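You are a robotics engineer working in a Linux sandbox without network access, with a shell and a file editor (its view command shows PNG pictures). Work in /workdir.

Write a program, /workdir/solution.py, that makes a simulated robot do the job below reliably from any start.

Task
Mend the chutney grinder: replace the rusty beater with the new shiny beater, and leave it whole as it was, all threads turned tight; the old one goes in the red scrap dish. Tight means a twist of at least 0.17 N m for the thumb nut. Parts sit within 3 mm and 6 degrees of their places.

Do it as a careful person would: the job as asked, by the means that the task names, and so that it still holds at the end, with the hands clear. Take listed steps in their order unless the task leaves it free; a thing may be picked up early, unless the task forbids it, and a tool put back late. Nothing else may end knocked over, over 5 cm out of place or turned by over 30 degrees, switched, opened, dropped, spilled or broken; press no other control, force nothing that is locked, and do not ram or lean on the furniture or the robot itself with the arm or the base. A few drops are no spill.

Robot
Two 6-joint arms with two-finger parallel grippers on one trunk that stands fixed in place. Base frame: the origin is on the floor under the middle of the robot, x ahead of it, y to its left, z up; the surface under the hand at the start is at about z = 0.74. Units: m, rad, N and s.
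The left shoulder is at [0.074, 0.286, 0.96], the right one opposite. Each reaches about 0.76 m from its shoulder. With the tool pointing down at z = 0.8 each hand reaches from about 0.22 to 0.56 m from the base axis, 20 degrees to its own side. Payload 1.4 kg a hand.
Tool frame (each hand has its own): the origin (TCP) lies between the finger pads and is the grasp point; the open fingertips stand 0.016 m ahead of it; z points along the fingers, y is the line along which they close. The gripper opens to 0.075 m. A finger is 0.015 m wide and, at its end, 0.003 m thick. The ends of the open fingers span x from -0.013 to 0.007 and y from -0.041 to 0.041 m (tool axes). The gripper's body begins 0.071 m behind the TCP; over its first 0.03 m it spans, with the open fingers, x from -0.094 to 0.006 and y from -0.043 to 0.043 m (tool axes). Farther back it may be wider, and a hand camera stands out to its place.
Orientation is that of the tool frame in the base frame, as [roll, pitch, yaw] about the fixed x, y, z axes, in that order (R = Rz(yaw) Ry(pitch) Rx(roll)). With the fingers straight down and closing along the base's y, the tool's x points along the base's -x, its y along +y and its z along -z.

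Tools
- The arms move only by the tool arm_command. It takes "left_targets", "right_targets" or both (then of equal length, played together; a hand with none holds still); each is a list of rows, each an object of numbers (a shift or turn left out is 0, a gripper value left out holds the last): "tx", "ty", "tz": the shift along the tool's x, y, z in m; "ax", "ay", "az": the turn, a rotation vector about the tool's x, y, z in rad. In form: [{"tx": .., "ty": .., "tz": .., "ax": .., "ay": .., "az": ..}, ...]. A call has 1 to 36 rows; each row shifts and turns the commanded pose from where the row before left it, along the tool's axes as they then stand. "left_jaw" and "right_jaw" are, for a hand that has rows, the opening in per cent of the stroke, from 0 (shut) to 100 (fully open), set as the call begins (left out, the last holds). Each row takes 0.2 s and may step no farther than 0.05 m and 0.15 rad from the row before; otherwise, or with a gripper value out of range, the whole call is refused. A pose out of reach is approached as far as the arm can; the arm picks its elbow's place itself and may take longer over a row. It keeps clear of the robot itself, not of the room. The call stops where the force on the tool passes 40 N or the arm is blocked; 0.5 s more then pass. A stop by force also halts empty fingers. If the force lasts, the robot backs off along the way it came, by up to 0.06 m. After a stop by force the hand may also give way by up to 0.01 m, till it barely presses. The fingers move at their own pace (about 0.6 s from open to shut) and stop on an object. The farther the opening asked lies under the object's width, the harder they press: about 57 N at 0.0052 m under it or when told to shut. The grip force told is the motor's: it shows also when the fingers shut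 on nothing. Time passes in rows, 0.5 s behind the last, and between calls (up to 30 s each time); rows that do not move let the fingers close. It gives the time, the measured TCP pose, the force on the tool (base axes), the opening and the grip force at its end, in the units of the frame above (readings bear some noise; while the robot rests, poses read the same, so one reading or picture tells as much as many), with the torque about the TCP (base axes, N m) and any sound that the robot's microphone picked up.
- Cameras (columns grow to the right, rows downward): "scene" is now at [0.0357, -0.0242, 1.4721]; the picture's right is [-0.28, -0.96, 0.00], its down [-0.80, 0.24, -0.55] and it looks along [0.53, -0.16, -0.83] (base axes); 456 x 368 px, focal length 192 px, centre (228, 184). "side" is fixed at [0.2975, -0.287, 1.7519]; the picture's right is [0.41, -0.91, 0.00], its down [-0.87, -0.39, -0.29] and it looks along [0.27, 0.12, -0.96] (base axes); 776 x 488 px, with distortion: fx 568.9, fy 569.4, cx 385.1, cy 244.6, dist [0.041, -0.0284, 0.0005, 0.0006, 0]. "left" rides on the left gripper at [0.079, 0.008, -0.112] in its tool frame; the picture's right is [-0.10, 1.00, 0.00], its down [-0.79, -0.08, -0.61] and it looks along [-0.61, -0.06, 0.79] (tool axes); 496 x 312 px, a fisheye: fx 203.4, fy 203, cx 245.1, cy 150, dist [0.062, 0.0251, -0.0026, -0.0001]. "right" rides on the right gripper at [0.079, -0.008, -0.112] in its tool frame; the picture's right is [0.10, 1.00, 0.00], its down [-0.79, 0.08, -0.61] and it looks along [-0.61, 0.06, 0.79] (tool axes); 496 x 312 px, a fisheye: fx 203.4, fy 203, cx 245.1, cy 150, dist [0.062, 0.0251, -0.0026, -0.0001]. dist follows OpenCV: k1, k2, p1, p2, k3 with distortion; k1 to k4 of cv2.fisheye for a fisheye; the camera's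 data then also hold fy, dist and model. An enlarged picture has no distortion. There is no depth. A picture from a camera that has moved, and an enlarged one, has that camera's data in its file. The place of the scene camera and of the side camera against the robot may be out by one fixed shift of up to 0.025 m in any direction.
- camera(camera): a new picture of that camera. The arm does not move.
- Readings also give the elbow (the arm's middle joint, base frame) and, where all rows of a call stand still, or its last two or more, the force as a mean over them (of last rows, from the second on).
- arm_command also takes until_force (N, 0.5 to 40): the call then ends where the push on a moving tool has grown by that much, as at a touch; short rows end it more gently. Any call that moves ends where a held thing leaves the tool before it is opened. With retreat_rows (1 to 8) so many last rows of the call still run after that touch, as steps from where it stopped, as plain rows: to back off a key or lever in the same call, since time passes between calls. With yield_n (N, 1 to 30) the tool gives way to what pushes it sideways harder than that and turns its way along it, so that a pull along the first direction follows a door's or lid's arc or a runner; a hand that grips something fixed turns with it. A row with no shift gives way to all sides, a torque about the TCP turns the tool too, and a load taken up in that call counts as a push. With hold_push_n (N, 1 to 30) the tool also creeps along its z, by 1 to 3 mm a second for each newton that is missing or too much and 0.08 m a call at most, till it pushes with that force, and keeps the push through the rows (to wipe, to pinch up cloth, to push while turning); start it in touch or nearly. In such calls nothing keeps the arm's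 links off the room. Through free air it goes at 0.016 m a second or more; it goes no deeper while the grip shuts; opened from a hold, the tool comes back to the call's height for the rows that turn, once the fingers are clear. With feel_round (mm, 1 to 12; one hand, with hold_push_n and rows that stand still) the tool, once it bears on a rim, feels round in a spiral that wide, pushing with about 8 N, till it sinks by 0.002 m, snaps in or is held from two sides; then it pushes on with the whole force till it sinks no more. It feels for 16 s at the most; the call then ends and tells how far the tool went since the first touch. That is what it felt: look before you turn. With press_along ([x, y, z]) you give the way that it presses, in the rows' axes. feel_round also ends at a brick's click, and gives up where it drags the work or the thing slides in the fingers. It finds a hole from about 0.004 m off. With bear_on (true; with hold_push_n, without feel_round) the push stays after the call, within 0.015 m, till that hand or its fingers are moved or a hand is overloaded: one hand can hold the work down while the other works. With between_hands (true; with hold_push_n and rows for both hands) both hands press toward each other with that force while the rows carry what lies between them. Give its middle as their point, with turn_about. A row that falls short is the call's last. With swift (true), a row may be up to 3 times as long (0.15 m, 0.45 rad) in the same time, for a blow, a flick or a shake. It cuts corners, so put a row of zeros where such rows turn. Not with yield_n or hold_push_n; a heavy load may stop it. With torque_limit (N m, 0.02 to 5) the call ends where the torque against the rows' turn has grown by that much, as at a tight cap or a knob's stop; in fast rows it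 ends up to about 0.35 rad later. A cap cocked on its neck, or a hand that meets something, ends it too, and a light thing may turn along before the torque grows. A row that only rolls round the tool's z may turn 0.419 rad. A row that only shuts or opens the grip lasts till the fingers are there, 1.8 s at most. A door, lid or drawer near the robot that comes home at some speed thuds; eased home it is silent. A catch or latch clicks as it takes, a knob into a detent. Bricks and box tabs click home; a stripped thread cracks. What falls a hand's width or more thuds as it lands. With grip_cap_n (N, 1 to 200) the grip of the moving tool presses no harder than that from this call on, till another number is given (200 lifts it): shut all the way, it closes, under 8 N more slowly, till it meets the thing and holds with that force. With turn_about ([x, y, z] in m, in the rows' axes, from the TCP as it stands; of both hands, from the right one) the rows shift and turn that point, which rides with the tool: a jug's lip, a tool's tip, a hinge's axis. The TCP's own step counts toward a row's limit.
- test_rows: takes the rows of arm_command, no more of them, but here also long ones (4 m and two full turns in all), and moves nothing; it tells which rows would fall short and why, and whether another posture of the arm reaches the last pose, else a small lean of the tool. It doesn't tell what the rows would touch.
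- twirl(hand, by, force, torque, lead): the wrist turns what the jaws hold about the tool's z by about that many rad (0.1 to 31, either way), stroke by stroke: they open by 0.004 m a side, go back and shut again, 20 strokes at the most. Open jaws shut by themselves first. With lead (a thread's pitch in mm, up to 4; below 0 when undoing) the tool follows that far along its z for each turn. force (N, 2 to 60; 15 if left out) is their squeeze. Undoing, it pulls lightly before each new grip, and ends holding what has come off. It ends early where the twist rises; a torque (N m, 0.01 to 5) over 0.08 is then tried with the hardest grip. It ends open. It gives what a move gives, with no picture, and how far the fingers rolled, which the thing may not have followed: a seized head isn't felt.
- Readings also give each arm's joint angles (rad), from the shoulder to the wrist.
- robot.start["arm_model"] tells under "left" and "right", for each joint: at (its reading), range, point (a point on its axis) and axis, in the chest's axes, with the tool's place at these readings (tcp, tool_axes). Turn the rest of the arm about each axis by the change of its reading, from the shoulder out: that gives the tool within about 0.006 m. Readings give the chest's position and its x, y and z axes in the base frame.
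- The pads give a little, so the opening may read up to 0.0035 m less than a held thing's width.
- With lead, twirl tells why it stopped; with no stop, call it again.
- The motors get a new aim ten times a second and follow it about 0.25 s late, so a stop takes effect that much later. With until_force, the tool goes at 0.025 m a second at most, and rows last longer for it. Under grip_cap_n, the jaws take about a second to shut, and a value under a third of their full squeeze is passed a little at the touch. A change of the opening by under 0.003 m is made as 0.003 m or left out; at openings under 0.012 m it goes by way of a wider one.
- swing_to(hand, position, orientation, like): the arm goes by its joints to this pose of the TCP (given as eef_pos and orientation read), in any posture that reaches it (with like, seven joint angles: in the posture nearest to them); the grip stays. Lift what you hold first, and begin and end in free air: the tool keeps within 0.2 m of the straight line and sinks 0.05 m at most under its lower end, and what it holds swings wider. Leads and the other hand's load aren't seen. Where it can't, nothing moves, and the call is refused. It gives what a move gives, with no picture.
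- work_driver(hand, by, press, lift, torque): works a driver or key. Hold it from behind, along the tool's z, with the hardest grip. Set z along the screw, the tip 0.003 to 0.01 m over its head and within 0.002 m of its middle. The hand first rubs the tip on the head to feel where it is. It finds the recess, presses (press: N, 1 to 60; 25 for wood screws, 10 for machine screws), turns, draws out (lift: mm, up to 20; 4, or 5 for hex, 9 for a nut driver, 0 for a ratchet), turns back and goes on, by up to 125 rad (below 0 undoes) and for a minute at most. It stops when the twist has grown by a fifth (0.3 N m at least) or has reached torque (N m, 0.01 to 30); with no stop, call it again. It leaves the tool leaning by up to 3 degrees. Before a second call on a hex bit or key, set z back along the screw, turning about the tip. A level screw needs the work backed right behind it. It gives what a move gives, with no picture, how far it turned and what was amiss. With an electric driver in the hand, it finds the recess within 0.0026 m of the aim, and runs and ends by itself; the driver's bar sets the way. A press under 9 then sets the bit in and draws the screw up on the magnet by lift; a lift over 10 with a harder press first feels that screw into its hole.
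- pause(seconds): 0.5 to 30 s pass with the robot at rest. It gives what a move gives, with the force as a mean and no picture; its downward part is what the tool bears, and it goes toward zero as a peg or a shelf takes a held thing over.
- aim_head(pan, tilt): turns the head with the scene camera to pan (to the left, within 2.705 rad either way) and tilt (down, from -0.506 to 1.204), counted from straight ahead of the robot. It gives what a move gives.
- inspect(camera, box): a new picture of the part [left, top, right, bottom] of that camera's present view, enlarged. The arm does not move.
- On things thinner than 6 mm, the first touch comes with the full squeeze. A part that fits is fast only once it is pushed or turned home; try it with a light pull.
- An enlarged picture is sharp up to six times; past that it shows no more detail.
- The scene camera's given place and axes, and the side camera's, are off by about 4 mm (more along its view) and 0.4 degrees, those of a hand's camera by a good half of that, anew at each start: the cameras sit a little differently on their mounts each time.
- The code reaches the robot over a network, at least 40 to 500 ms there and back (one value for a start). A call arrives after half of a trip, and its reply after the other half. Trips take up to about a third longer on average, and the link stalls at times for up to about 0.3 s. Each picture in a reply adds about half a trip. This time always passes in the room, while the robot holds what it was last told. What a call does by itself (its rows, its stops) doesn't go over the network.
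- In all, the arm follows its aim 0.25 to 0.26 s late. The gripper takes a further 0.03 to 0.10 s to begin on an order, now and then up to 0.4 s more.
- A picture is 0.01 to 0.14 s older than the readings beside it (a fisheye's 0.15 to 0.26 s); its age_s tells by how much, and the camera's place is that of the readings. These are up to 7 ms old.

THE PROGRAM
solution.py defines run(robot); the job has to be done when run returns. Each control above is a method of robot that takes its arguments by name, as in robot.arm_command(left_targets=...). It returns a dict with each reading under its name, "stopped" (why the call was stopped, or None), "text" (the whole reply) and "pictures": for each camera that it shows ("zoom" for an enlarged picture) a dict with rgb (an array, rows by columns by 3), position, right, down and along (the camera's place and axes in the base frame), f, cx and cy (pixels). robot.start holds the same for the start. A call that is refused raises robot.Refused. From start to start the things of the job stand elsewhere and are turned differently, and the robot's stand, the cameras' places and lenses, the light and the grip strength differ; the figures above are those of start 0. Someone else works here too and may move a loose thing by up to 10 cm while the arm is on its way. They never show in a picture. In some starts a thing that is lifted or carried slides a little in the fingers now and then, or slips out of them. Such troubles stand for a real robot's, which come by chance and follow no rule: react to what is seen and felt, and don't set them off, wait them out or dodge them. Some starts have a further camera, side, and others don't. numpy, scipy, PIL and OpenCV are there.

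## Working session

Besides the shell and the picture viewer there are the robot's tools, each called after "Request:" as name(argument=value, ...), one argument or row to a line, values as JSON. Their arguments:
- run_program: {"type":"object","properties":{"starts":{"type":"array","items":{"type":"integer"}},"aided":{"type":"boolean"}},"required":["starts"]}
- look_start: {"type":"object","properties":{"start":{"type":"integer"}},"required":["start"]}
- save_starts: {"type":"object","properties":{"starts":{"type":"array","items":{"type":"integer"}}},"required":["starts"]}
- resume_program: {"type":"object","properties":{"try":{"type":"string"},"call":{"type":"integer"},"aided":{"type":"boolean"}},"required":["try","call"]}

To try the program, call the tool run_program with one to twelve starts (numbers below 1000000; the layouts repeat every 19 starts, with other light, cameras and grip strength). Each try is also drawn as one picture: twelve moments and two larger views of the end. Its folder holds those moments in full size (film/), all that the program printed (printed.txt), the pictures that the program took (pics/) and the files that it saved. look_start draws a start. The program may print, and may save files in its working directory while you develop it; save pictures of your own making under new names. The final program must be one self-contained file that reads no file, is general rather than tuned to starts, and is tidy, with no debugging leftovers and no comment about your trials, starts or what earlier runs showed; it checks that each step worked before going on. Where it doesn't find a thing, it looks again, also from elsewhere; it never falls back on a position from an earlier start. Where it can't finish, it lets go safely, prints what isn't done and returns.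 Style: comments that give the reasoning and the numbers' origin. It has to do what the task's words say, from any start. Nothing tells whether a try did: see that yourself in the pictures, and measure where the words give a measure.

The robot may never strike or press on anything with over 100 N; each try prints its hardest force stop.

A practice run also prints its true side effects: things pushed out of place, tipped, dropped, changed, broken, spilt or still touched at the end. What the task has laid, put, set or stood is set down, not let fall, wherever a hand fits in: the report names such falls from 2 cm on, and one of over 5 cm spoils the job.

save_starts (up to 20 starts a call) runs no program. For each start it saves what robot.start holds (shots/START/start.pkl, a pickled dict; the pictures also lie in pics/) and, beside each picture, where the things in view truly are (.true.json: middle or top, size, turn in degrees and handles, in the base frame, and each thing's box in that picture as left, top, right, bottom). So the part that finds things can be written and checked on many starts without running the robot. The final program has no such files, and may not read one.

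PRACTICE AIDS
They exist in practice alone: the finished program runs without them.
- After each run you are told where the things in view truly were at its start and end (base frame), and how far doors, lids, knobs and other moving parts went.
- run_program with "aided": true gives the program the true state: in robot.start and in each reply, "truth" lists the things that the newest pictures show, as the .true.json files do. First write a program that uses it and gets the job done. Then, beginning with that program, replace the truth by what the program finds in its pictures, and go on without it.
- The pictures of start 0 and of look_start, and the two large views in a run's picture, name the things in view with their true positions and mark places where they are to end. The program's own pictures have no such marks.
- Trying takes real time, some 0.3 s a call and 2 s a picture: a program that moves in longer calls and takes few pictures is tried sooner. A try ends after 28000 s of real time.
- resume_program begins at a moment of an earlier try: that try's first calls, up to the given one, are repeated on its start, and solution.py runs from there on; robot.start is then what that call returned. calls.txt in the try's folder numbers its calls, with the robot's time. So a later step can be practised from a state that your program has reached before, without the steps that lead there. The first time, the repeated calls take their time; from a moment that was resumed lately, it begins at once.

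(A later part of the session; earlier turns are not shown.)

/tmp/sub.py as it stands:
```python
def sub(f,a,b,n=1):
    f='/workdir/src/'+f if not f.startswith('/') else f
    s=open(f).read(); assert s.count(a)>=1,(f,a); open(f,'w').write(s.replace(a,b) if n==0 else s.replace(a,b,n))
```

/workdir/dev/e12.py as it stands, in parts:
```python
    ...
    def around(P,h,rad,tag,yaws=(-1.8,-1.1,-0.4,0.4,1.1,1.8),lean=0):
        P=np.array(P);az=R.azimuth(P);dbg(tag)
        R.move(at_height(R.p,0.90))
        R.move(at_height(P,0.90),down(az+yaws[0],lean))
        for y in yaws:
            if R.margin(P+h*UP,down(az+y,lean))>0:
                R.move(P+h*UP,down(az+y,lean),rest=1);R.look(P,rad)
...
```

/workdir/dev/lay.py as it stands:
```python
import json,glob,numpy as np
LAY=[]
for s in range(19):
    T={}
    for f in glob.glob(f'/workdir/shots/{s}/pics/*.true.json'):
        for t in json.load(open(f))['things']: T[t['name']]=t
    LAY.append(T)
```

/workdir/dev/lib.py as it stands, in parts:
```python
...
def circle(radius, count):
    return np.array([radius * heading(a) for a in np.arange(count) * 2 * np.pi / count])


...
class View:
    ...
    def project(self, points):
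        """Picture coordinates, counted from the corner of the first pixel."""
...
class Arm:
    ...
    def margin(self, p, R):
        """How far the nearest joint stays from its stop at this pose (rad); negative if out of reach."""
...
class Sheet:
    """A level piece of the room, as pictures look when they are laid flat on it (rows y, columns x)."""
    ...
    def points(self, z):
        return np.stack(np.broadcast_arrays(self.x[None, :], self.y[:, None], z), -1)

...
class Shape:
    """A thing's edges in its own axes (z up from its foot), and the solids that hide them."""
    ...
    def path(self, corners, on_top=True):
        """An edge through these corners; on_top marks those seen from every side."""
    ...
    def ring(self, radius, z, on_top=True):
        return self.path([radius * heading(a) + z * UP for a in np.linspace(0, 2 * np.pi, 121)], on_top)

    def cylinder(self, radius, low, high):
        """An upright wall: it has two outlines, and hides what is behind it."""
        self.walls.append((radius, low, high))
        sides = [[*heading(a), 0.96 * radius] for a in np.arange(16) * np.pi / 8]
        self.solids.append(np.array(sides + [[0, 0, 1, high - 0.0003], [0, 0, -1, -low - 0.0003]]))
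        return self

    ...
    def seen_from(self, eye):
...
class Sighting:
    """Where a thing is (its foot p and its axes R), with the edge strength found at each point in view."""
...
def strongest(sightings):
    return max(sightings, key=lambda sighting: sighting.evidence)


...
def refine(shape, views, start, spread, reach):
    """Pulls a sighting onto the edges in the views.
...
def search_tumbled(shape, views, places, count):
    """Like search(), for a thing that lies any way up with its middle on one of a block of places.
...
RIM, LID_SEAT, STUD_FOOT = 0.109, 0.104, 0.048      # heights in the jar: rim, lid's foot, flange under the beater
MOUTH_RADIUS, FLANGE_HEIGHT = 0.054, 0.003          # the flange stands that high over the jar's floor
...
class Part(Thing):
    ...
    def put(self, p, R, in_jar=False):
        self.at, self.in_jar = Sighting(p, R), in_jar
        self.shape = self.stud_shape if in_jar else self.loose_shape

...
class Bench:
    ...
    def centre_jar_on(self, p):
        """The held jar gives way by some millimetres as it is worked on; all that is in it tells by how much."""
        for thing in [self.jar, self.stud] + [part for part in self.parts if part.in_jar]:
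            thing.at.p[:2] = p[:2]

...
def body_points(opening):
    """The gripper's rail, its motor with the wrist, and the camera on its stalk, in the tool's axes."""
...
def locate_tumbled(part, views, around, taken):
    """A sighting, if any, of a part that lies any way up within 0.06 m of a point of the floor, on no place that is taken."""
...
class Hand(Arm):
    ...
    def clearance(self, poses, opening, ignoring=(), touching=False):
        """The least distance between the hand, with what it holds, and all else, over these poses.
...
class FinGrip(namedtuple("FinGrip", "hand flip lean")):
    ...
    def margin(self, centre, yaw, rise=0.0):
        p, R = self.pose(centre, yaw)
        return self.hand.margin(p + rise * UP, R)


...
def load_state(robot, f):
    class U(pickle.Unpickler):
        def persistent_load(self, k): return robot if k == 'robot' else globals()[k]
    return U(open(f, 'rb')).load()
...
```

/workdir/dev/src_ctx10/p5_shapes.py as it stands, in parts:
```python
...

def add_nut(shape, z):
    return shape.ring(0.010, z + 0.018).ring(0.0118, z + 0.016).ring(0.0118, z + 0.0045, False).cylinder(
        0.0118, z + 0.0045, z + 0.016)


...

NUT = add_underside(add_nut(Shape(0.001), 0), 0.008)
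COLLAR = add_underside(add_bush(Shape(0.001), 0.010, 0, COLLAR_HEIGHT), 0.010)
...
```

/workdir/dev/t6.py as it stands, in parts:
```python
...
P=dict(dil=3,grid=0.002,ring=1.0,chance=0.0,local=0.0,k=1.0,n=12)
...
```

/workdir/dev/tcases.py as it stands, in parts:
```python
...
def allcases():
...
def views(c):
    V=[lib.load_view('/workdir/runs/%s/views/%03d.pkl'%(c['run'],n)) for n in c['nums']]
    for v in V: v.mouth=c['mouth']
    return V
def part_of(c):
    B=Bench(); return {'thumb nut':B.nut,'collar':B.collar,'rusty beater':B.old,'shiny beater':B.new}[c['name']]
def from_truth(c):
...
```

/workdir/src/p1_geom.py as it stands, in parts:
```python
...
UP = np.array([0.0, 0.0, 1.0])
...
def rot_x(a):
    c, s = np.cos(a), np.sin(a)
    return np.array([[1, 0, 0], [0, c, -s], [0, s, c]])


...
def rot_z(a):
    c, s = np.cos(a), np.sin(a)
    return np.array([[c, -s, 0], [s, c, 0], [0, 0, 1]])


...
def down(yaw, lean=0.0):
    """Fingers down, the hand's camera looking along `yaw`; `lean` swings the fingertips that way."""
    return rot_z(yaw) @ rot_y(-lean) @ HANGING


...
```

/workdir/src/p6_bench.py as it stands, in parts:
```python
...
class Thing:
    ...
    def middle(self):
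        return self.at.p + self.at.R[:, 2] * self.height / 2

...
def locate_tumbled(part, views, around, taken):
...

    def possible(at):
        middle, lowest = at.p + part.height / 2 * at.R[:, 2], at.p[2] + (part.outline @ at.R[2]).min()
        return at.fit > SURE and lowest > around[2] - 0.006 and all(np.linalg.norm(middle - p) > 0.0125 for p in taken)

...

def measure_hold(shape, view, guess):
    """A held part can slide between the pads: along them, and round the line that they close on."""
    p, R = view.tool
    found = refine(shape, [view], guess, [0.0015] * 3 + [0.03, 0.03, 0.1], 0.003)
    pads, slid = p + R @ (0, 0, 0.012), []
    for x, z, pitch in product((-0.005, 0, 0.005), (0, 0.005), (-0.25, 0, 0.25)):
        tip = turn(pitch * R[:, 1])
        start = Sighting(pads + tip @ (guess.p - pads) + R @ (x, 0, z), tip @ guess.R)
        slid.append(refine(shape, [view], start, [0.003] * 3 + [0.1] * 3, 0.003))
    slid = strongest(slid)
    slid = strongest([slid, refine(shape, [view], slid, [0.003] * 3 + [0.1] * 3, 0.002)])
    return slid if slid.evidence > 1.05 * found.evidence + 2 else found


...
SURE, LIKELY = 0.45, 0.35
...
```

View /tmp/m.png

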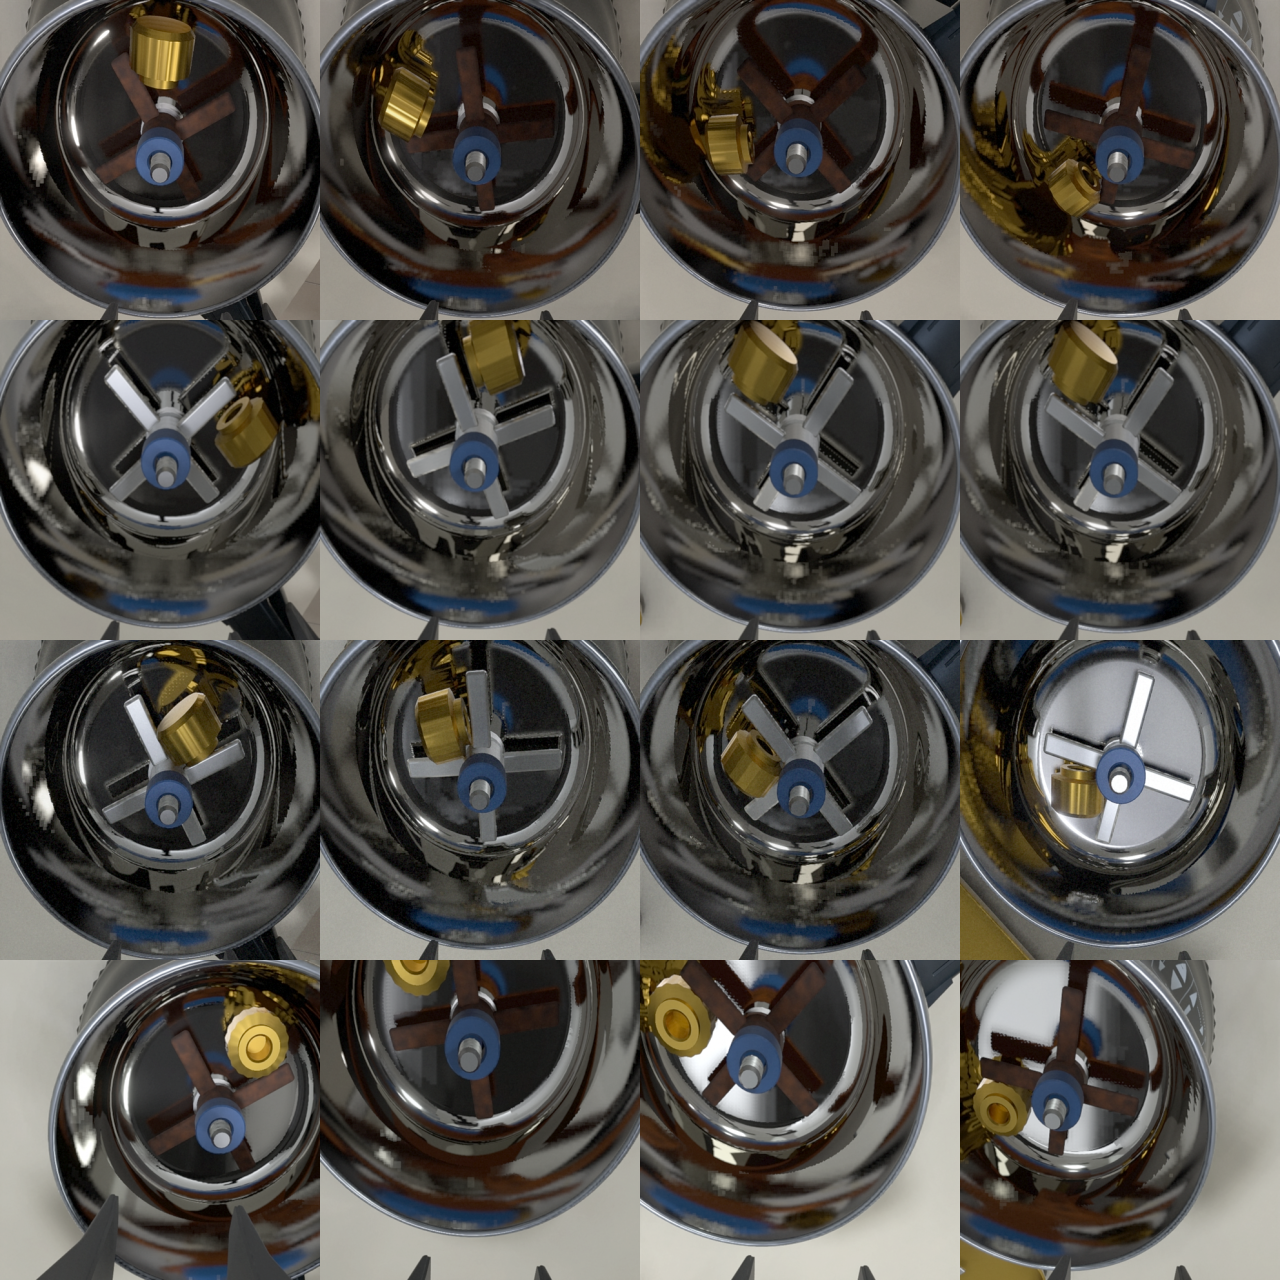

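```bash
cd /workdir/dev && cat > t8.py <<'E'
from tcases import *
import t6
def one(c):
    s=from_truth(c); part=part_of(c); V=views(c); shape=part.loose_shape; around=c['around']
    side=t6.side(shape,V,s)
    sheet=Sheet(around-0.06,around+0.06,0.002)
    G=[g for low in (0.004,) for g in search_tumbled(shape,V,np.array([sheet.points(around[2]+low+r) for r in np.arange(7)*0.002]),60)]
    m=s.p+s.R[:,2]*part.height/2
    near=[(k,round(np.degrees(np.arccos(np.clip(g.R[:,2]@s.R[:,2],-1,1))))) for k,g in enumerate(G) if np.linalg.norm(g.p+g.R[:,2]*part.height/2-m)<0.006]
    return '%s tilt %.0f/%d d=%s fit %.2f side %.2f near %s'%(c['id'],np.degrees(s.tilt),c['true']['tilt'],((m-c['true']['centre'])*1000).round(0),s.fit,side,near[:4])
if __name__=='__main__':
    from multiprocessing import Pool
    C=[c for c in allcases() if c['id'] in '55.0:40 55.0:68 55.0:80 55.0:88 55.2:67 55.2:75 55.9:58 55.9:66 55.11:69 55.11:85 55.4:79 55.4:71'.split()]
    with Pool(2) as P:
        for r in P.imap(one,C): print(r,flush=True)
E
python3 t8.py; sed -n 1,60p devlib.py | grep -n "def load_view" -A12; cat sv.py
```

```text
55.0:40 tilt 91/90 d=[-3. -5.  3.] fit 0.55 side 0.30 near [(0, 96), (2, 105), (3, 16), (4, 16)]
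55.0:68 tilt 90/90 d=[-3. -5.  2.] fit 0.48 side 0.32 near [(1, 1), (2, 90), (3, 101), (4, 105)]
55.0:80 tilt 90/90 d=[-3. -5.  3.] fit 0.48 side 0.32 near [(2, 2), (3, 111), (6, 101), (7, 15)]
55.0:88 tilt 90/90 d=[-3. -5.  3.] fit 0.47 side 0.31 near [(2, 2), (3, 89), (4, 111), (6, 101)]
55.11:69 tilt 89/90 d=[-2. -1.  2.] fit 0.56 side 0.30 near [(0, 7), (1, 166), (7, 82), (8, 74)]
55.11:85 tilt 90/90 d=[-2. -2.  3.] fit 0.58 side 0.30 near [(0, 165), (1, 3), (4, 160), (8, 89)]
55.2:67 tilt 91/90 d=[-3.  0.  5.] fit 0.56 side 0.29 near [(1, 68), (5, 101), (10, 83), (12, 87)]
55.2:75 tilt 91/90 d=[-3.  2.  6.] fit 0.56 side 0.31 near [(1, 68), (4, 78), (5, 80), (6, 87)]
55.4:71 tilt 89/90 d=[-1. -1.  4.] fit 0.63 side 0.32 near [(8, 2), (17, 12), (30, 78), (59, 162)]
55.4:79 tilt 111/112 d=[-1. -1.  1.] fit 0.59 side 0.30 near [(0, 99), (6, 87), (12, 82), (15, 72)]
55.9:58 tilt 93/90 d=[2. 1. 0.] fit 0.30 side 0.33 near [(27, 71), (47, 70)]
55.9:66 tilt 93/90 d=[-0. -0.  4.] fit 0.31 side 0.31 near [(43, 60)]
21:def load_view(f):
22-    v = View.__new__(View); v.__dict__.update(pickle.load(open(f, 'rb'))); v.fields = {}; v.covers = v.__dict__.get('covers') or gripper_solids(v.width); return v
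23-def survey_views(n, hand, run='008'):
24-    out = []
25-    for d in pickle.load(open(sorted(__import__('glob').glob('/workdir/runs/*_start%d/cal.pkl' % n))[-1], 'rb'))[hand]['V']:
26-        v = View.__new__(View); v.__dict__.update(d); v.covers = gripper_solids(0.075); v.fields = {}; out.append(v)
27-    return out
28-def truth(robot, names=None, cam='side'):
29-    r = robot.camera(camera=cam)
30-    T = {t['name']: t for t in r.get('truth', [])}
31-    if names:
32-        dbg('    truth', *[(n, T[n].get('centre'), T[n].get('yaw'), T[n].get('tilt')) for n in names if n in T])
33-    return T
# sv.py run:num ... : logged views with the best sighting overlaid -> /tmp/m.png
import sys; sys.path.insert(0,'/workdir/dev')
from ov import *
import lib,glob
def load(spec):
    run,n=spec.split(':'); d=sorted(glob.glob('/workdir/runs/%s*'%run))[-1]+'/views/%03d'%int(n)
    v=load_view(d+'.pkl'); s=pickle.load(open(d+'.s','rb')) if os.path.exists(d+'.s') else None
    return v,s
if __name__=='__main__':
    fs=[]
    for spec in sys.argv[3:]:
        v,s=load(spec)
        fs.append(overlay(getattr(lib,s['shape']),v,Sighting(s['S'][0]['p'],s['S'][0]['R']),gain=1.3) if s and s['S'] else overlay(None,v,None))
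    mont(fs,'/tmp/m.png',int(sys.argv[1]),float(sys.argv[2]))
```

```bash
cd /workdir/dev && cat > t9.py <<'E'
from tcases import *
from PIL import Image
import pickle
rows=[]
for id in sys.argv[1:]:
    c=[c for c in allcases() if c['id']==id][0]; s=from_truth(c); part=part_of(c); V=views(c); shape=part.loose_shape; row=[]
    m=s.p+s.R[:,2]*part.height/2
    for v in (V+V)[:4]:
        px=v.project(m); h=0.02*v.f[0]/np.linalg.norm(m-v.p); k=160/h
        M=np.array([[k,0,160-k*px[0]],[0,k,160-k*px[1]]]); im=cv2.warpAffine((255*(v.rgb/255.)**0.7).astype(np.uint8),M,(320,320),flags=cv2.INTER_CUBIC)
        pts,_=shape.seen_from((v.p-s.p)@s.R)
        for q in v.project(s.p+pts@s.R.T)@M[:,:2].T+M[:,2]: cv2.circle(im,(int(q[0]),int(q[1])),1,(255,0,0),-1)
        row.append(im)
    rows.append(np.hstack(row))
Image.fromarray(np.vstack(rows)).save('/tmp/m.png')
E
python3 t9.py 55.0:40 55.2:67 55.11:69 55.9:58
```

```text
(no output)
```

View /tmp/m.png

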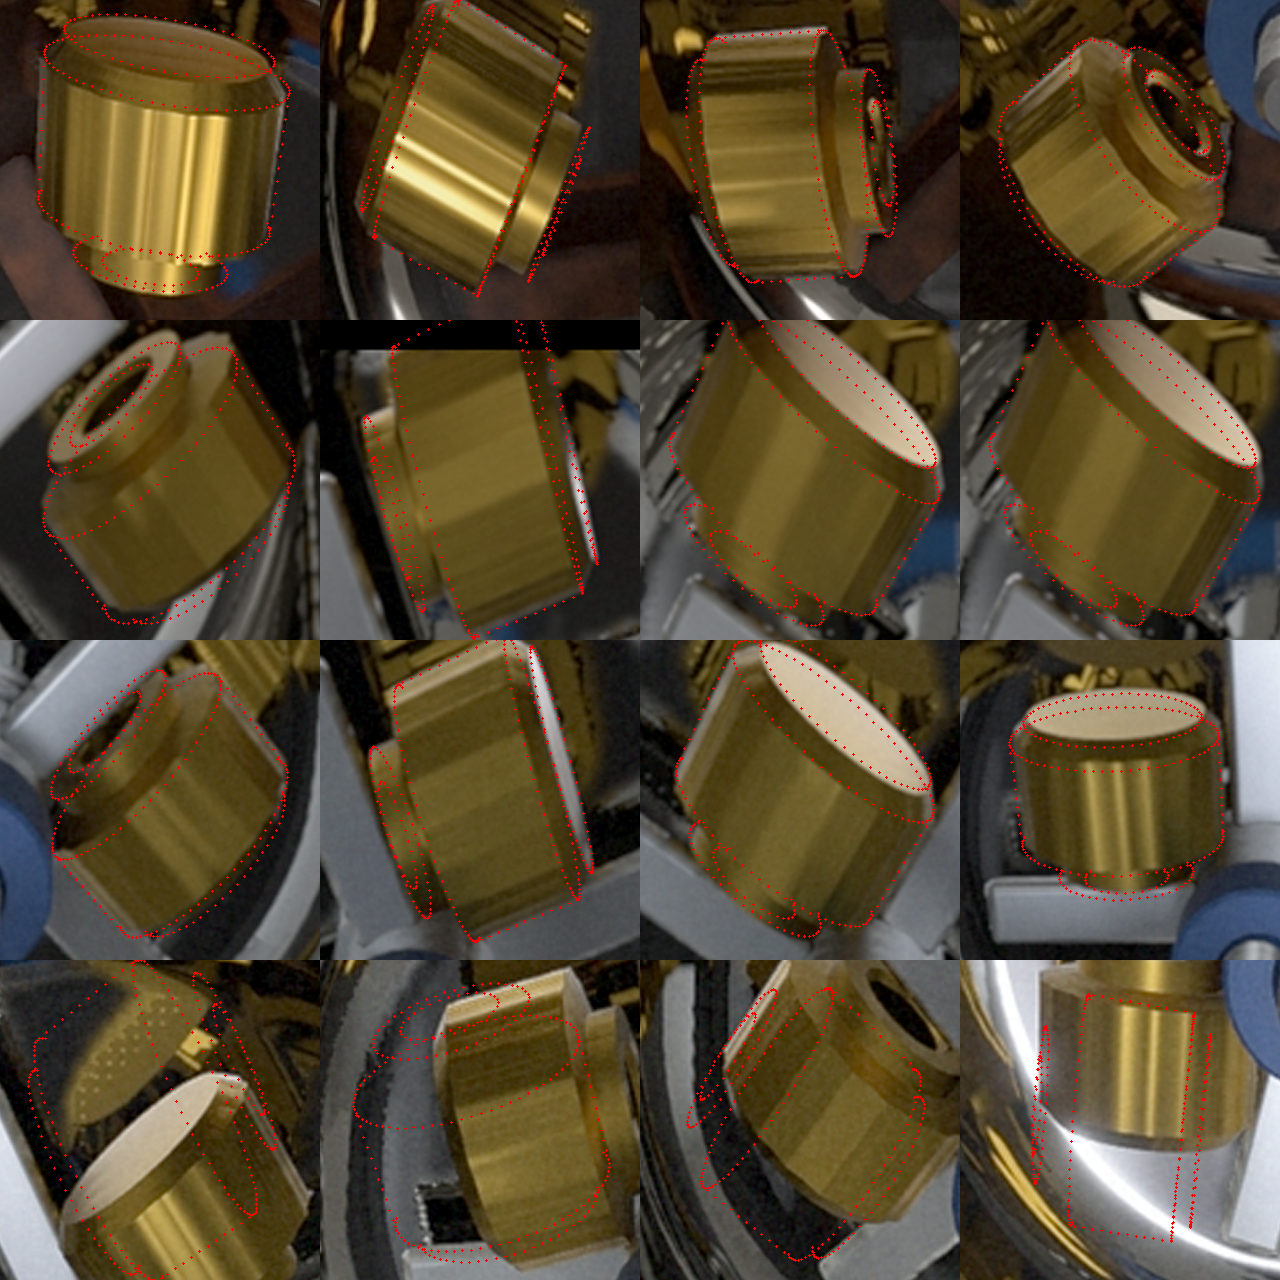

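```bash
cd /workdir && diff dev/src_ctx9/p5_shapes.py src/p5_shapes.py; python3 - <<'E'
import sys; sys.path.insert(0,'dev')
from sub import sub
sub('p5_shapes.py','''def add_nut(shape, z):
    return shape.ring(0.010, z + 0.018).ring(0.0118, z + 0.016).ring(0.0118, z + 0.0045, False).cylinder(
        0.0118, z + 0.0045, z + 0.016)
''','''def add_nut(shape):
    """A knurled cap with a chamfered top, on a short boss."""
    shape.ring(0.010, 0.018).ring(0.0118, 0.016).ring(0.0118, 0.0045, False)
    return shape.cylinder(0.008, 0, 0.0045).cylinder(0.0118, 0.0045, 0.016).cylinder(0.0102, 0.016, 0.018)
''')
sub('p5_shapes.py','add_nut(Shape(0.001), 0)','add_nut(Shape(0.001))')
E
grep -n "add_nut" src/*.py; dev/b.sh; cd dev; python3 t8.py;  python3 t7.py 55.0:40 55.0:68 55.0:80 55.0:88 55.2:67 55.2:75 55.9:58 55.9:66 55.11:69 55.11:85 55.11:93 55.4:79 55.4:71
```

```text
36a37,41
> def add_underside(shape, radius):
>     """The rim and the bore's chamfer at a part's foot."""
>     return shape.ring(radius, 0.0002, False).ring(0.005, -0.0002, False)
> 
> 
59a65
> MOUTH_RADIUS, FLANGE_HEIGHT = 0.054, 0.003          # the flange stands that high over the jar's floor
63,64c69,70
< NUT = add_nut(Shape(0.001), 0)
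< COLLAR = add_bush(Shape(0.001), 0.010, 0, COLLAR_HEIGHT).ring(0.010, 0.0002, False)
---
> NUT = add_underside(add_nut(Shape(0.001), 0), 0.008)
> COLLAR = add_underside(add_bush(Shape(0.001), 0.010, 0, COLLAR_HEIGHT), 0.010)
66c72
< BEATER = add_blades(add_bush(Shape(0.0013, 36, np.pi), 0.009, 0, BEATER_HEIGHT))
---
> BEATER = add_underside(add_blades(add_bush(Shape(0.0013, 36, np.pi), 0.009, 0, BEATER_HEIGHT)), 0.009)
src/p5_shapes.py:15:def add_nut(shape):
src/p5_shapes.py:70:NUT = add_underside(add_nut(Shape(0.001)), 0.008)
55.0:40 tilt 90/90 d=[-3. -5.  3.] fit 0.62 side 0.29 near [(0, 95), (1, 104), (3, 93), (5, 103)]
55.0:68 tilt 90/90 d=[-3. -5.  3.] fit 0.53 side 0.31 near [(0, 89), (1, 101), (2, 82), (3, 104)]
55.0:80 tilt 90/90 d=[-3. -5.  3.] fit 0.52 side 0.29 near [(0, 101), (1, 82), (4, 97), (5, 111)]
55.0:88 tilt 90/90 d=[-3. -5.  3.] fit 0.52 side 0.29 near [(0, 89), (1, 1), (2, 101), (3, 111)]
55.11:69 tilt 90/90 d=[-2. -1.  2.] fit 0.63 side 0.33 near [(3, 82), (5, 74), (6, 76), (7, 7)]
55.11:85 tilt 90/90 d=[-2. -2.  3.] fit 0.63 side 0.28 near [(4, 3), (7, 89), (8, 95), (10, 92)]
55.2:67 tilt 90/90 d=[-3.  0.  4.] fit 0.66 side 0.29 near [(0, 66), (2, 102), (7, 86), (11, 96)]
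55.2:75 tilt 90/90 d=[-3.  2.  5.] fit 0.65 side 0.31 near [(1, 66), (2, 76), (3, 86), (5, 79)]
55.4:71 tilt 89/90 d=[-1. -2.  3.] fit 0.68 side 0.35 near [(5, 2), (20, 78), (45, 12)]
55.4:79 tilt 111/112 d=[-1. -1.  2.] fit 0.63 side 0.27 near [(0, 99), (2, 87), (9, 82), (13, 126)]
55.9:58 tilt 96/90 d=[-0.  1.  4.] fit 0.31 side 0.32 near []
55.9:66 tilt 97/90 d=[ 0.  3. -1.] fit 0.33 side 0.30 near [(2, 97), (4, 90), (5, 93), (8, 75)]
ok1  55.0:40 thumb nut there=1 d=[-3. -5.  3.] tilt 90/90 fit 0.62 cpu 8
ok1  55.0:68 thumb nut there=1 d=[-3. -5.  3.] tilt 90/90 fit 0.53 cpu 8
ok1  55.0:80 thumb nut there=1 d=[-3. -5.  3.] tilt 90/90 fit 0.52 cpu 8
ok1  55.0:88 thumb nut there=1 d=[-3. -5.  3.] tilt 90/90 fit 0.52 cpu 9
ok1  55.11:69 thumb nut there=1 d=[-2. -1.  2.] tilt 90/90 fit 0.63 cpu 9
ok1  55.11:85 thumb nut there=1 d=[-2. -2.  3.] tilt 90/90 fit 0.63 cpu 8
ok1  55.11:93 thumb nut there=1 d=[-2. -2.  4.] tilt 90/90 fit 0.63 cpu 7
MISS 55.2:67 thumb nut there=1 none cpu 8
MISS 55.2:75 thumb nut there=1 none cpu 8
ok1  55.4:71 thumb nut there=1 d=[-1. -2.  3.] tilt 89/90 fit 0.68 cpu 9
MISS 55.4:79 thumb nut there=1 none cpu 8
ok1  55.9:58 thumb nut there=1 d=[-4.  8.  3.] tilt 90/90 fit 0.60 cpu 8
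ok1  55.9:66 thumb nut there=1 d=[-3.  8.  3.] tilt 90/90 fit 0.60 cpu 8
```

```bash
cd /workdir && python3 - <<'E'
s=open('src/p6_bench.py').read()
a=s.index('    def possible(at):'); b=s.index('def measure_hold')
s=s[:a]+'''    def middle(at):
        return at.p + part.height / 2 * at.R[:, 2]

    def possible(at):
        lowest = at.p[2] + (part.outline @ at.R[2]).min()
        return lowest > around[2] - 0.006 and all(np.linalg.norm(middle(at) - p) > 0.0125 for p in taken)

    def refined(starts):
        return list(filter(possible, (refine(shape, views, at, [0.003] * 3 + [0.15] * 3, 3 * shape.spacing) for at in starts)))

    def stands_out(at):
        """With so many ways to lie, rims and clutter fit too; but they fit within 0.1 as well 8 mm further on."""
        beside = (refine(shape, views, Sighting(at.p + shift, at.R), [0.001] * 3 + [0.02] * 3, 0.001) for shift in circle(0.008, 12))
        return at.fit > SURE and all(other.fit < at.fit - 0.17 for other in beside)

    found = refined(guess for places in layers for guess in search_tumbled(shape, views, places, count=30))
    if found:
        # The place is found more surely than the turn: the ends look alike, and the knurl's ridges like rims.
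        best = strongest(found)
        turns = best.R @ np.concatenate([Rotation.create_group(solid).as_matrix() for solid in "OI"])
        found += refined(Sighting(middle(best) - part.height / 2 * R[:, 2], R) for R in turns)
        found += refined([strongest(found)])
    return next(filter(stands_out, sorted(found, key=lambda at: -at.evidence)), None)


'''+s[b:]
open('src/p6_bench.py','w').write(s)
E
dev/b.sh; cd dev; python3 t7.py 55.2:67 55.2:75 55.4:79 53.5:77 53.2:45 53.10:70 55.9:58 d18 d27
```

```text
ok1  d18 collar there=1 d=[ -1. -10.  -1.] tilt 91/90 fit 0.72 cpu 6
ok1  d27 collar there=1 d=[-2.  3.  1.] tilt 88/90 fit 0.74 cpu 6
MISS 53.5:77 collar there=1 none cpu 6
MISS 55.2:67 thumb nut there=1 none cpu 12
MISS 55.2:75 thumb nut there=1 none cpu 11
MISS 55.4:79 thumb nut there=1 none cpu 11
ok1  55.9:58 thumb nut there=1 d=[-4.  8.  3.] tilt 90/90 fit 0.61 cpu 11
ok0  53.10:70 collar there=0 none cpu 6
ok0  53.2:45 collar there=0 none cpu 7
```

```bash
cd /workdir/dev && cat > t10.py <<'E'
from tcases import *
import t6
def one(c):
    part=part_of(c); V=views(c); shape=part.loose_shape; around=c['around']; T=np.array(c['true']['centre'])
    sheet=Sheet(around-0.06,around+0.06,0.002); out=[c['id']]
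    mid=lambda g: g.p+g.R[:,2]*part.height/2
    for low in (0.004,0.018,0.038):
        G=search_tumbled(shape,V,np.array([sheet.points(around[2]+low+r) for r in np.arange(7)*0.002]),30)
        F=[refine(shape,V,g,[0.003]*3+[0.15]*3,0.003) for g in G]
        out.append(' '.join('%d:%.2f/%.0f'%(1000*np.linalg.norm(mid(f)-T),f.fit,f.evidence) for f in F[:12])+' | best %s'%(lambda f:'%s %.2f/%.0f'%((1000*(mid(f)-T)).round(),f.fit,f.evidence))(strongest(F)))
    return '\n  '.join(out)
if __name__=='__main__':
    from multiprocessing import Pool
    C=[c for c in allcases() if c['id'] in sys.argv[1:]]
    with Pool(2) as P:
        for r in P.imap(one,C): print(r,flush=True)
E
python3 t10.py 55.2:67 55.4:79 53.5:77 55.0:68
```

```text
53.5:77
  19:0.37/43 43:0.34/29 19:0.39/61 31:0.35/35 45:0.34/26 15:0.36/43 14:0.32/12 31:0.32/18 15:0.37/46 45:0.22/-17 19:0.37/43 28:0.31/8 | best [  3. -14. -12.] 0.39/61
  18:0.33/23 17:0.38/49 18:0.41/70 20:0.33/19 15:0.37/45 18:0.31/11 27:0.40/66 13:0.31/11 27:0.32/15 13:0.32/18 17:0.32/17 19:0.29/-4 | best [  3. -14. -10.] 0.41/70
  13:0.32/14 50:0.43/86 12:0.34/27 16:0.31/6 37:0.25/-30 13:0.34/27 36:0.23/-41 8:0.31/9 12:0.34/28 34:0.25/-28 12:0.30/4 36:0.36/39 | best [ 46. -15.  12.] 0.43/86
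55.0:68
  6:0.36/55 7:0.39/74 6:0.34/38 6:0.41/92 6:0.34/33 6:0.53/218 7:0.37/60 6:0.41/96 6:0.36/49 6:0.33/31 6:0.33/28 6:0.41/91 | best [-3. -5.  3.] 0.53/218
  31:0.38/66 34:0.37/61 33:0.34/40 32:0.39/79 35:0.36/49 33:0.38/68 32:0.37/55 30:0.41/88 32:0.36/53 7:0.33/27 33:0.32/23 9:0.31/12 | best [-3. -6.  3.] 0.53/218
  40:0.28/-14 40:0.24/-44 88:0.26/-22 37:0.26/-26 71:0.31/12 36:0.24/-50 91:0.25/-37 41:0.27/-20 95:0.28/-3 49:0.23/-24 44:0.22/-34 29:0.23/-55 | best [10. 50. 30.] 0.38/31
55.2:67
  2:0.38/63 75:0.47/167 5:0.36/56 36:0.41/82 1:0.34/36 43:0.41/77 35:0.30/1 2:0.32/20 43:0.43/83 21:0.20/-77 22:0.27/-20 5:0.31/16 | best [67. 34.  2.] 0.47/167
  37:0.35/42 35:0.44/96 36:0.41/90 36:0.39/80 8:0.34/41 37:0.36/52 5:0.35/36 41:0.33/26 8:0.33/33 10:0.30/6 4:0.36/51 35:0.44/103 | best [32. 12.  9.] 0.44/103
  70:0.34/33 47:0.26/-9 52:0.23/-57 50:0.26/-25 53:0.26/-28 52:0.24/-51 53:0.30/3 48:0.25/-40 67:0.34/47 53:0.26/-33 49:0.25/-41 50:0.27/-21 | best [ 59. -30.  29.] 0.38/56
55.4:79
  2:0.40/60 38:0.39/70 1:0.41/67 62:0.28/-10 61:0.29/-3 23:0.29/-2 48:0.28/-12 62:0.29/-4 39:0.36/49 1:0.42/76 36:0.33/26 49:0.28/-11 | best [ 0. -2. -1.] 0.43/79
  37:0.41/88 37:0.37/59 37:0.32/23 37:0.43/100 37:0.41/84 38:0.38/68 36:0.38/70 39:0.35/46 37:0.33/29 37:0.40/79 35:0.34/41 34:0.43/110 | best [32.  7. 11.] 0.43/110
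  86:0.26/-28 97:0.39/69 92:0.37/52 100:0.41/91 101:0.41/79 108:0.28/-9 102:0.35/33 108:0.28/-10 97:0.34/40 98:0.31/7 96:0.34/35 97:0.26/-15 | best [86. 39. 32.] 0.41/91
```

```bash
cd /workdir && python3 - <<'E'
s=open('src/p6_bench.py').read()
a=s.index('    found = refined(guess for places'); b=s.index('    return next(filter(stands_out')
s=s[:a]+'''    found, turns = [], np.concatenate([Rotation.create_group(solid).as_matrix() for solid in "OI"])
    for places in layers:
        guesses = search_tumbled(shape, views, places, count=30)
        # The place is found more surely than the turn: the ends look alike, and the knurl's ridges like rims.
        found += refined(guesses + [Sighting(middle(guesses[0]) - part.height / 2 * R[:, 2], R) for R in guesses[0].R @ turns])
    found += refined([strongest(found)] if found else [])
'''+s[b:]
open('src/p6_bench.py','w').write(s)
E
dev/b.sh; cd dev; python3 t7.py 55.2:67 55.2:75 55.4:79 53.5:77 53.2:45 53.10:70 55.9:58 d18 d27 d6; cat drops.py | head -30
```

```text
ok1  d18 collar there=1 d=[ -1. -11.  -0.] tilt 89/90 fit 0.70 cpu 11
ok1  d27 collar there=1 d=[-2.  3.  2.] tilt 88/90 fit 0.74 cpu 11
BAD  53.5:77 collar there=1 d=[-4. -7. 12.] tilt 95/94 fit 0.49 cpu 12
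ok1  55.2:67 thumb nut there=1 d=[-3.  0.  4.] tilt 90/90 fit 0.67 cpu 18
ok1  55.2:75 thumb nut there=1 d=[-3.  2.  5.] tilt 90/90 fit 0.65 cpu 20
ok1  55.4:79 thumb nut there=1 d=[-1. -1.  2.] tilt 112/112 fit 0.63 cpu 19
ok1  55.9:58 thumb nut there=1 d=[-4.  8.  3.] tilt 90/90 fit 0.61 cpu 19
ok0  53.10:70 collar there=0 none cpu 11
ok0  53.2:45 collar there=0 none cpu 11
ok1  d6 rusty beater there=1 d=[-5.  2.  1.] tilt 144/143 fit 0.68 cpu 68
import sys; sys.path.insert(0,'/workdir/dev')
import glob,pickle,re,os
import numpy as np
import lib
def cases(run='052'):
    out=[]
    for d in sorted(glob.glob('/workdir/runs/%s_start*'%run),key=lambda s:int(s.split('start')[-1])):
        cur=None
        for l in open(d+'/out.txt'):
            if l.startswith('DROP'): cur=dict(run=d.split('/')[-1],nums=[],drop=l.strip()); out.append(cur)
            m=re.match(r'SHOT (.*) (True|False) (\d+)',l)
            if m:
                n=int(m.group(3)); cur['nums'].append(n); D=pickle.load(open(d+'/views/%03d.d'%n,'rb'))
                t=D.pop('true'); cur.setdefault('targets',[]).append(D['target']); cur.update(D)
                if t: cur['true']=t
    return out
def views(c): return [lib.load_view('/workdir/runs/%s/views/%03d.pkl'%(c['run'],n)) for n in c['nums']]
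if __name__=='__main__':
    for i,c in enumerate(cases(*sys.argv[1:])):
        t=c.get('true') or {}
        print(i,c['run'],c['name'],'IN' if c['inside'] else 'out',c['nums'],t.get('centre'),'tilt',t.get('tilt'),'r=%.0f'%(1000*lib.flat_distance(t['centre'],c['stud'])) if t and c['inside'] else '')
```

```bash
cd /workdir/dev && grep -n "def down" -A8 ../src/p1_geom.py; cat > t11.py <<'E'
from tcases import *
def fine(opening):
    depth = np.linspace(0, 0.07, 36)
    outer = opening / 2 + np.clip(0.52 * depth - 0.0035, 0.003 + 0.2 * depth, 0.027)
    return np.concatenate([np.c_[x + 0 * depth, s * outer, 0.0145 - depth] for s in (1, -1) for x in (0.006, -0.005 - 1.1 * depth)])
def wall(bench,p,R,opening):
    x,y,z=(p+np.r_[fine(opening),body_points(opening)]@R.T-bench.jar.at.p).T
    return np.min((MOUTH_RADIUS-np.hypot(x,y))[z<RIM+0.002],initial=0.1)
def setup(c):
    f=sorted(glob.glob('/workdir/runs/%s/state_*.pkl'%c['run']))[-1]
    job=lib.load_state(None,f)[2]; b=job.bench; b.centre_jar_on(c['around'])
    return job
def one(c):
    job=setup(c); bench,hand=job.bench,job.right; hand.held=None
    part={'thumb nut':bench.nut,'collar':bench.collar}[c['name']]
    s=locate_tumbled(part_of(c),views(c),c['around'],[c['around']+z*UP for z in (0.012,0.026)])
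    if s is None: return c['id']+' none'
    part.put(s.p,s.R); part.tumbled=True; m=part.middle; d=m-bench.stud.at.p
    out='%s %s tilt %.0f r %.0f az %.0f z %.0f:'%(c['id'],c['name'],np.degrees(s.tilt),1000*np.hypot(*d[:2]),np.degrees(np.arctan2(d[1],d[0])),1000*d[2])
    for tilts in ((0,),(-0.3,-0.15,0,0.15,0.3)):
        best=(-1,)
        for yaw,lean,tilt in product(np.arange(42)*0.15-np.pi,np.arange(-1,9)*0.1,tilts):
            R=rot_z(yaw)@rot_x(tilt)@down(0,lean); p=m-R@(0.001,0,0.0145)+0.002*UP
            w=np.ptp(part.outline@s.R.T@R[:,1]); room=wall(bench,p,R,w+0.008)
            if room>best[0] and hand.margin(p,R)>0.1 and hand.margin(p+0.07*UP,R)>0.1 and hand.clearance([(p,R)],w+0.008,[part,bench.jar],True)>0.001: best=(room,yaw,lean,tilt,w,np.degrees(np.arccos(abs(s.R[:,2]@R[:,1]))))
        out+='\n     room %.1f yaw %.2f lean %.1f tilt %.2f w %.4f off %.0f'%(1000*best[0],*best[1:]) if best[0]>-1 else ' none'
    return out
if __name__=='__main__':
    from multiprocessing import Pool
    C=[c for c in allcases() if c['id'] in sys.argv[1:]]
    with Pool(2) as P:
        for r in P.imap(one,C): print(r,flush=True)
E
python3 t11.py 55.0:40 55.1:40 55.2:67 55.3:47 55.4:71 55.5:40 55.9:58 55.11:69
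```

```text
70:def down(yaw, lean=0.0):
71-    """Fingers down, the hand's camera looking along `yaw`; `lean` swings the fingertips that way."""
72-    return rot_z(yaw) @ rot_y(-lean) @ HANGING
73-
74-
75-def yaw_of(R):
76-    """The yaw of down() that has the same closing line as R."""
77-    return np.arctan2(-R[0, 1], R[1, 1])
78-
55.0:40 thumb nut tilt 90 r 33 az -78 z 12:
     room -0.1 yaw 1.81 lean 0.0 tilt 0.00 w 0.0253 off 83
     room -0.1 yaw 1.81 lean 0.0 tilt 0.00 w 0.0253 off 83
55.1:40 thumb nut tilt 179 r 23 az -106 z 6:
     room 0.6 yaw 1.36 lean 0.1 tilt 0.00 w 0.0236 off 90
     room 0.6 yaw 1.36 lean 0.1 tilt 0.00 w 0.0236 off 90
55.11:69 thumb nut tilt 90 r 21 az -162 z 10:
     room 3.2 yaw 0.31 lean 0.1 tilt 0.00 w 0.0279 off 41
     room 3.9 yaw 0.76 lean 0.1 tilt 0.15 w 0.0235 off 17
55.2:67 thumb nut tilt 90 r 34 az -154 z 11:
     room -1.0 yaw 0.46 lean 0.0 tilt 0.00 w 0.0260 off 28
     room 1.0 yaw 0.76 lean 0.0 tilt 0.15 w 0.0226 off 14
55.3:47 collar tilt 177 r 31 az -90 z 2:
     room -3.7 yaw 1.51 lean 0.0 tilt 0.00 w 0.0200 off 89
     room -3.6 yaw 1.21 lean 0.1 tilt -0.15 w 0.0211 off 81
55.4:71 thumb nut tilt 89 r 31 az -175 z 11:
     room -0.5 yaw 0.16 lean 0.0 tilt 0.00 w 0.0266 off 32
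     room 1.9 yaw 0.46 lean 0.0 tilt 0.15 w 0.0237 off 18
55.5:40 thumb nut tilt 138 r 35 az -88 z 13:
     room -3.0 yaw 1.66 lean -0.1 tilt 0.00 w 0.0277 off 68
     room -2.1 yaw 1.21 lean 0.0 tilt -0.15 w 0.0263 off 78
55.9:58 thumb nut tilt 90 r 21 az -104 z 11:
     room 3.0 yaw 1.36 lean 0.1 tilt 0.00 w 0.0257 off 26
     room 4.4 yaw 0.91 lean 0.1 tilt -0.15 w 0.0210 off 8
```

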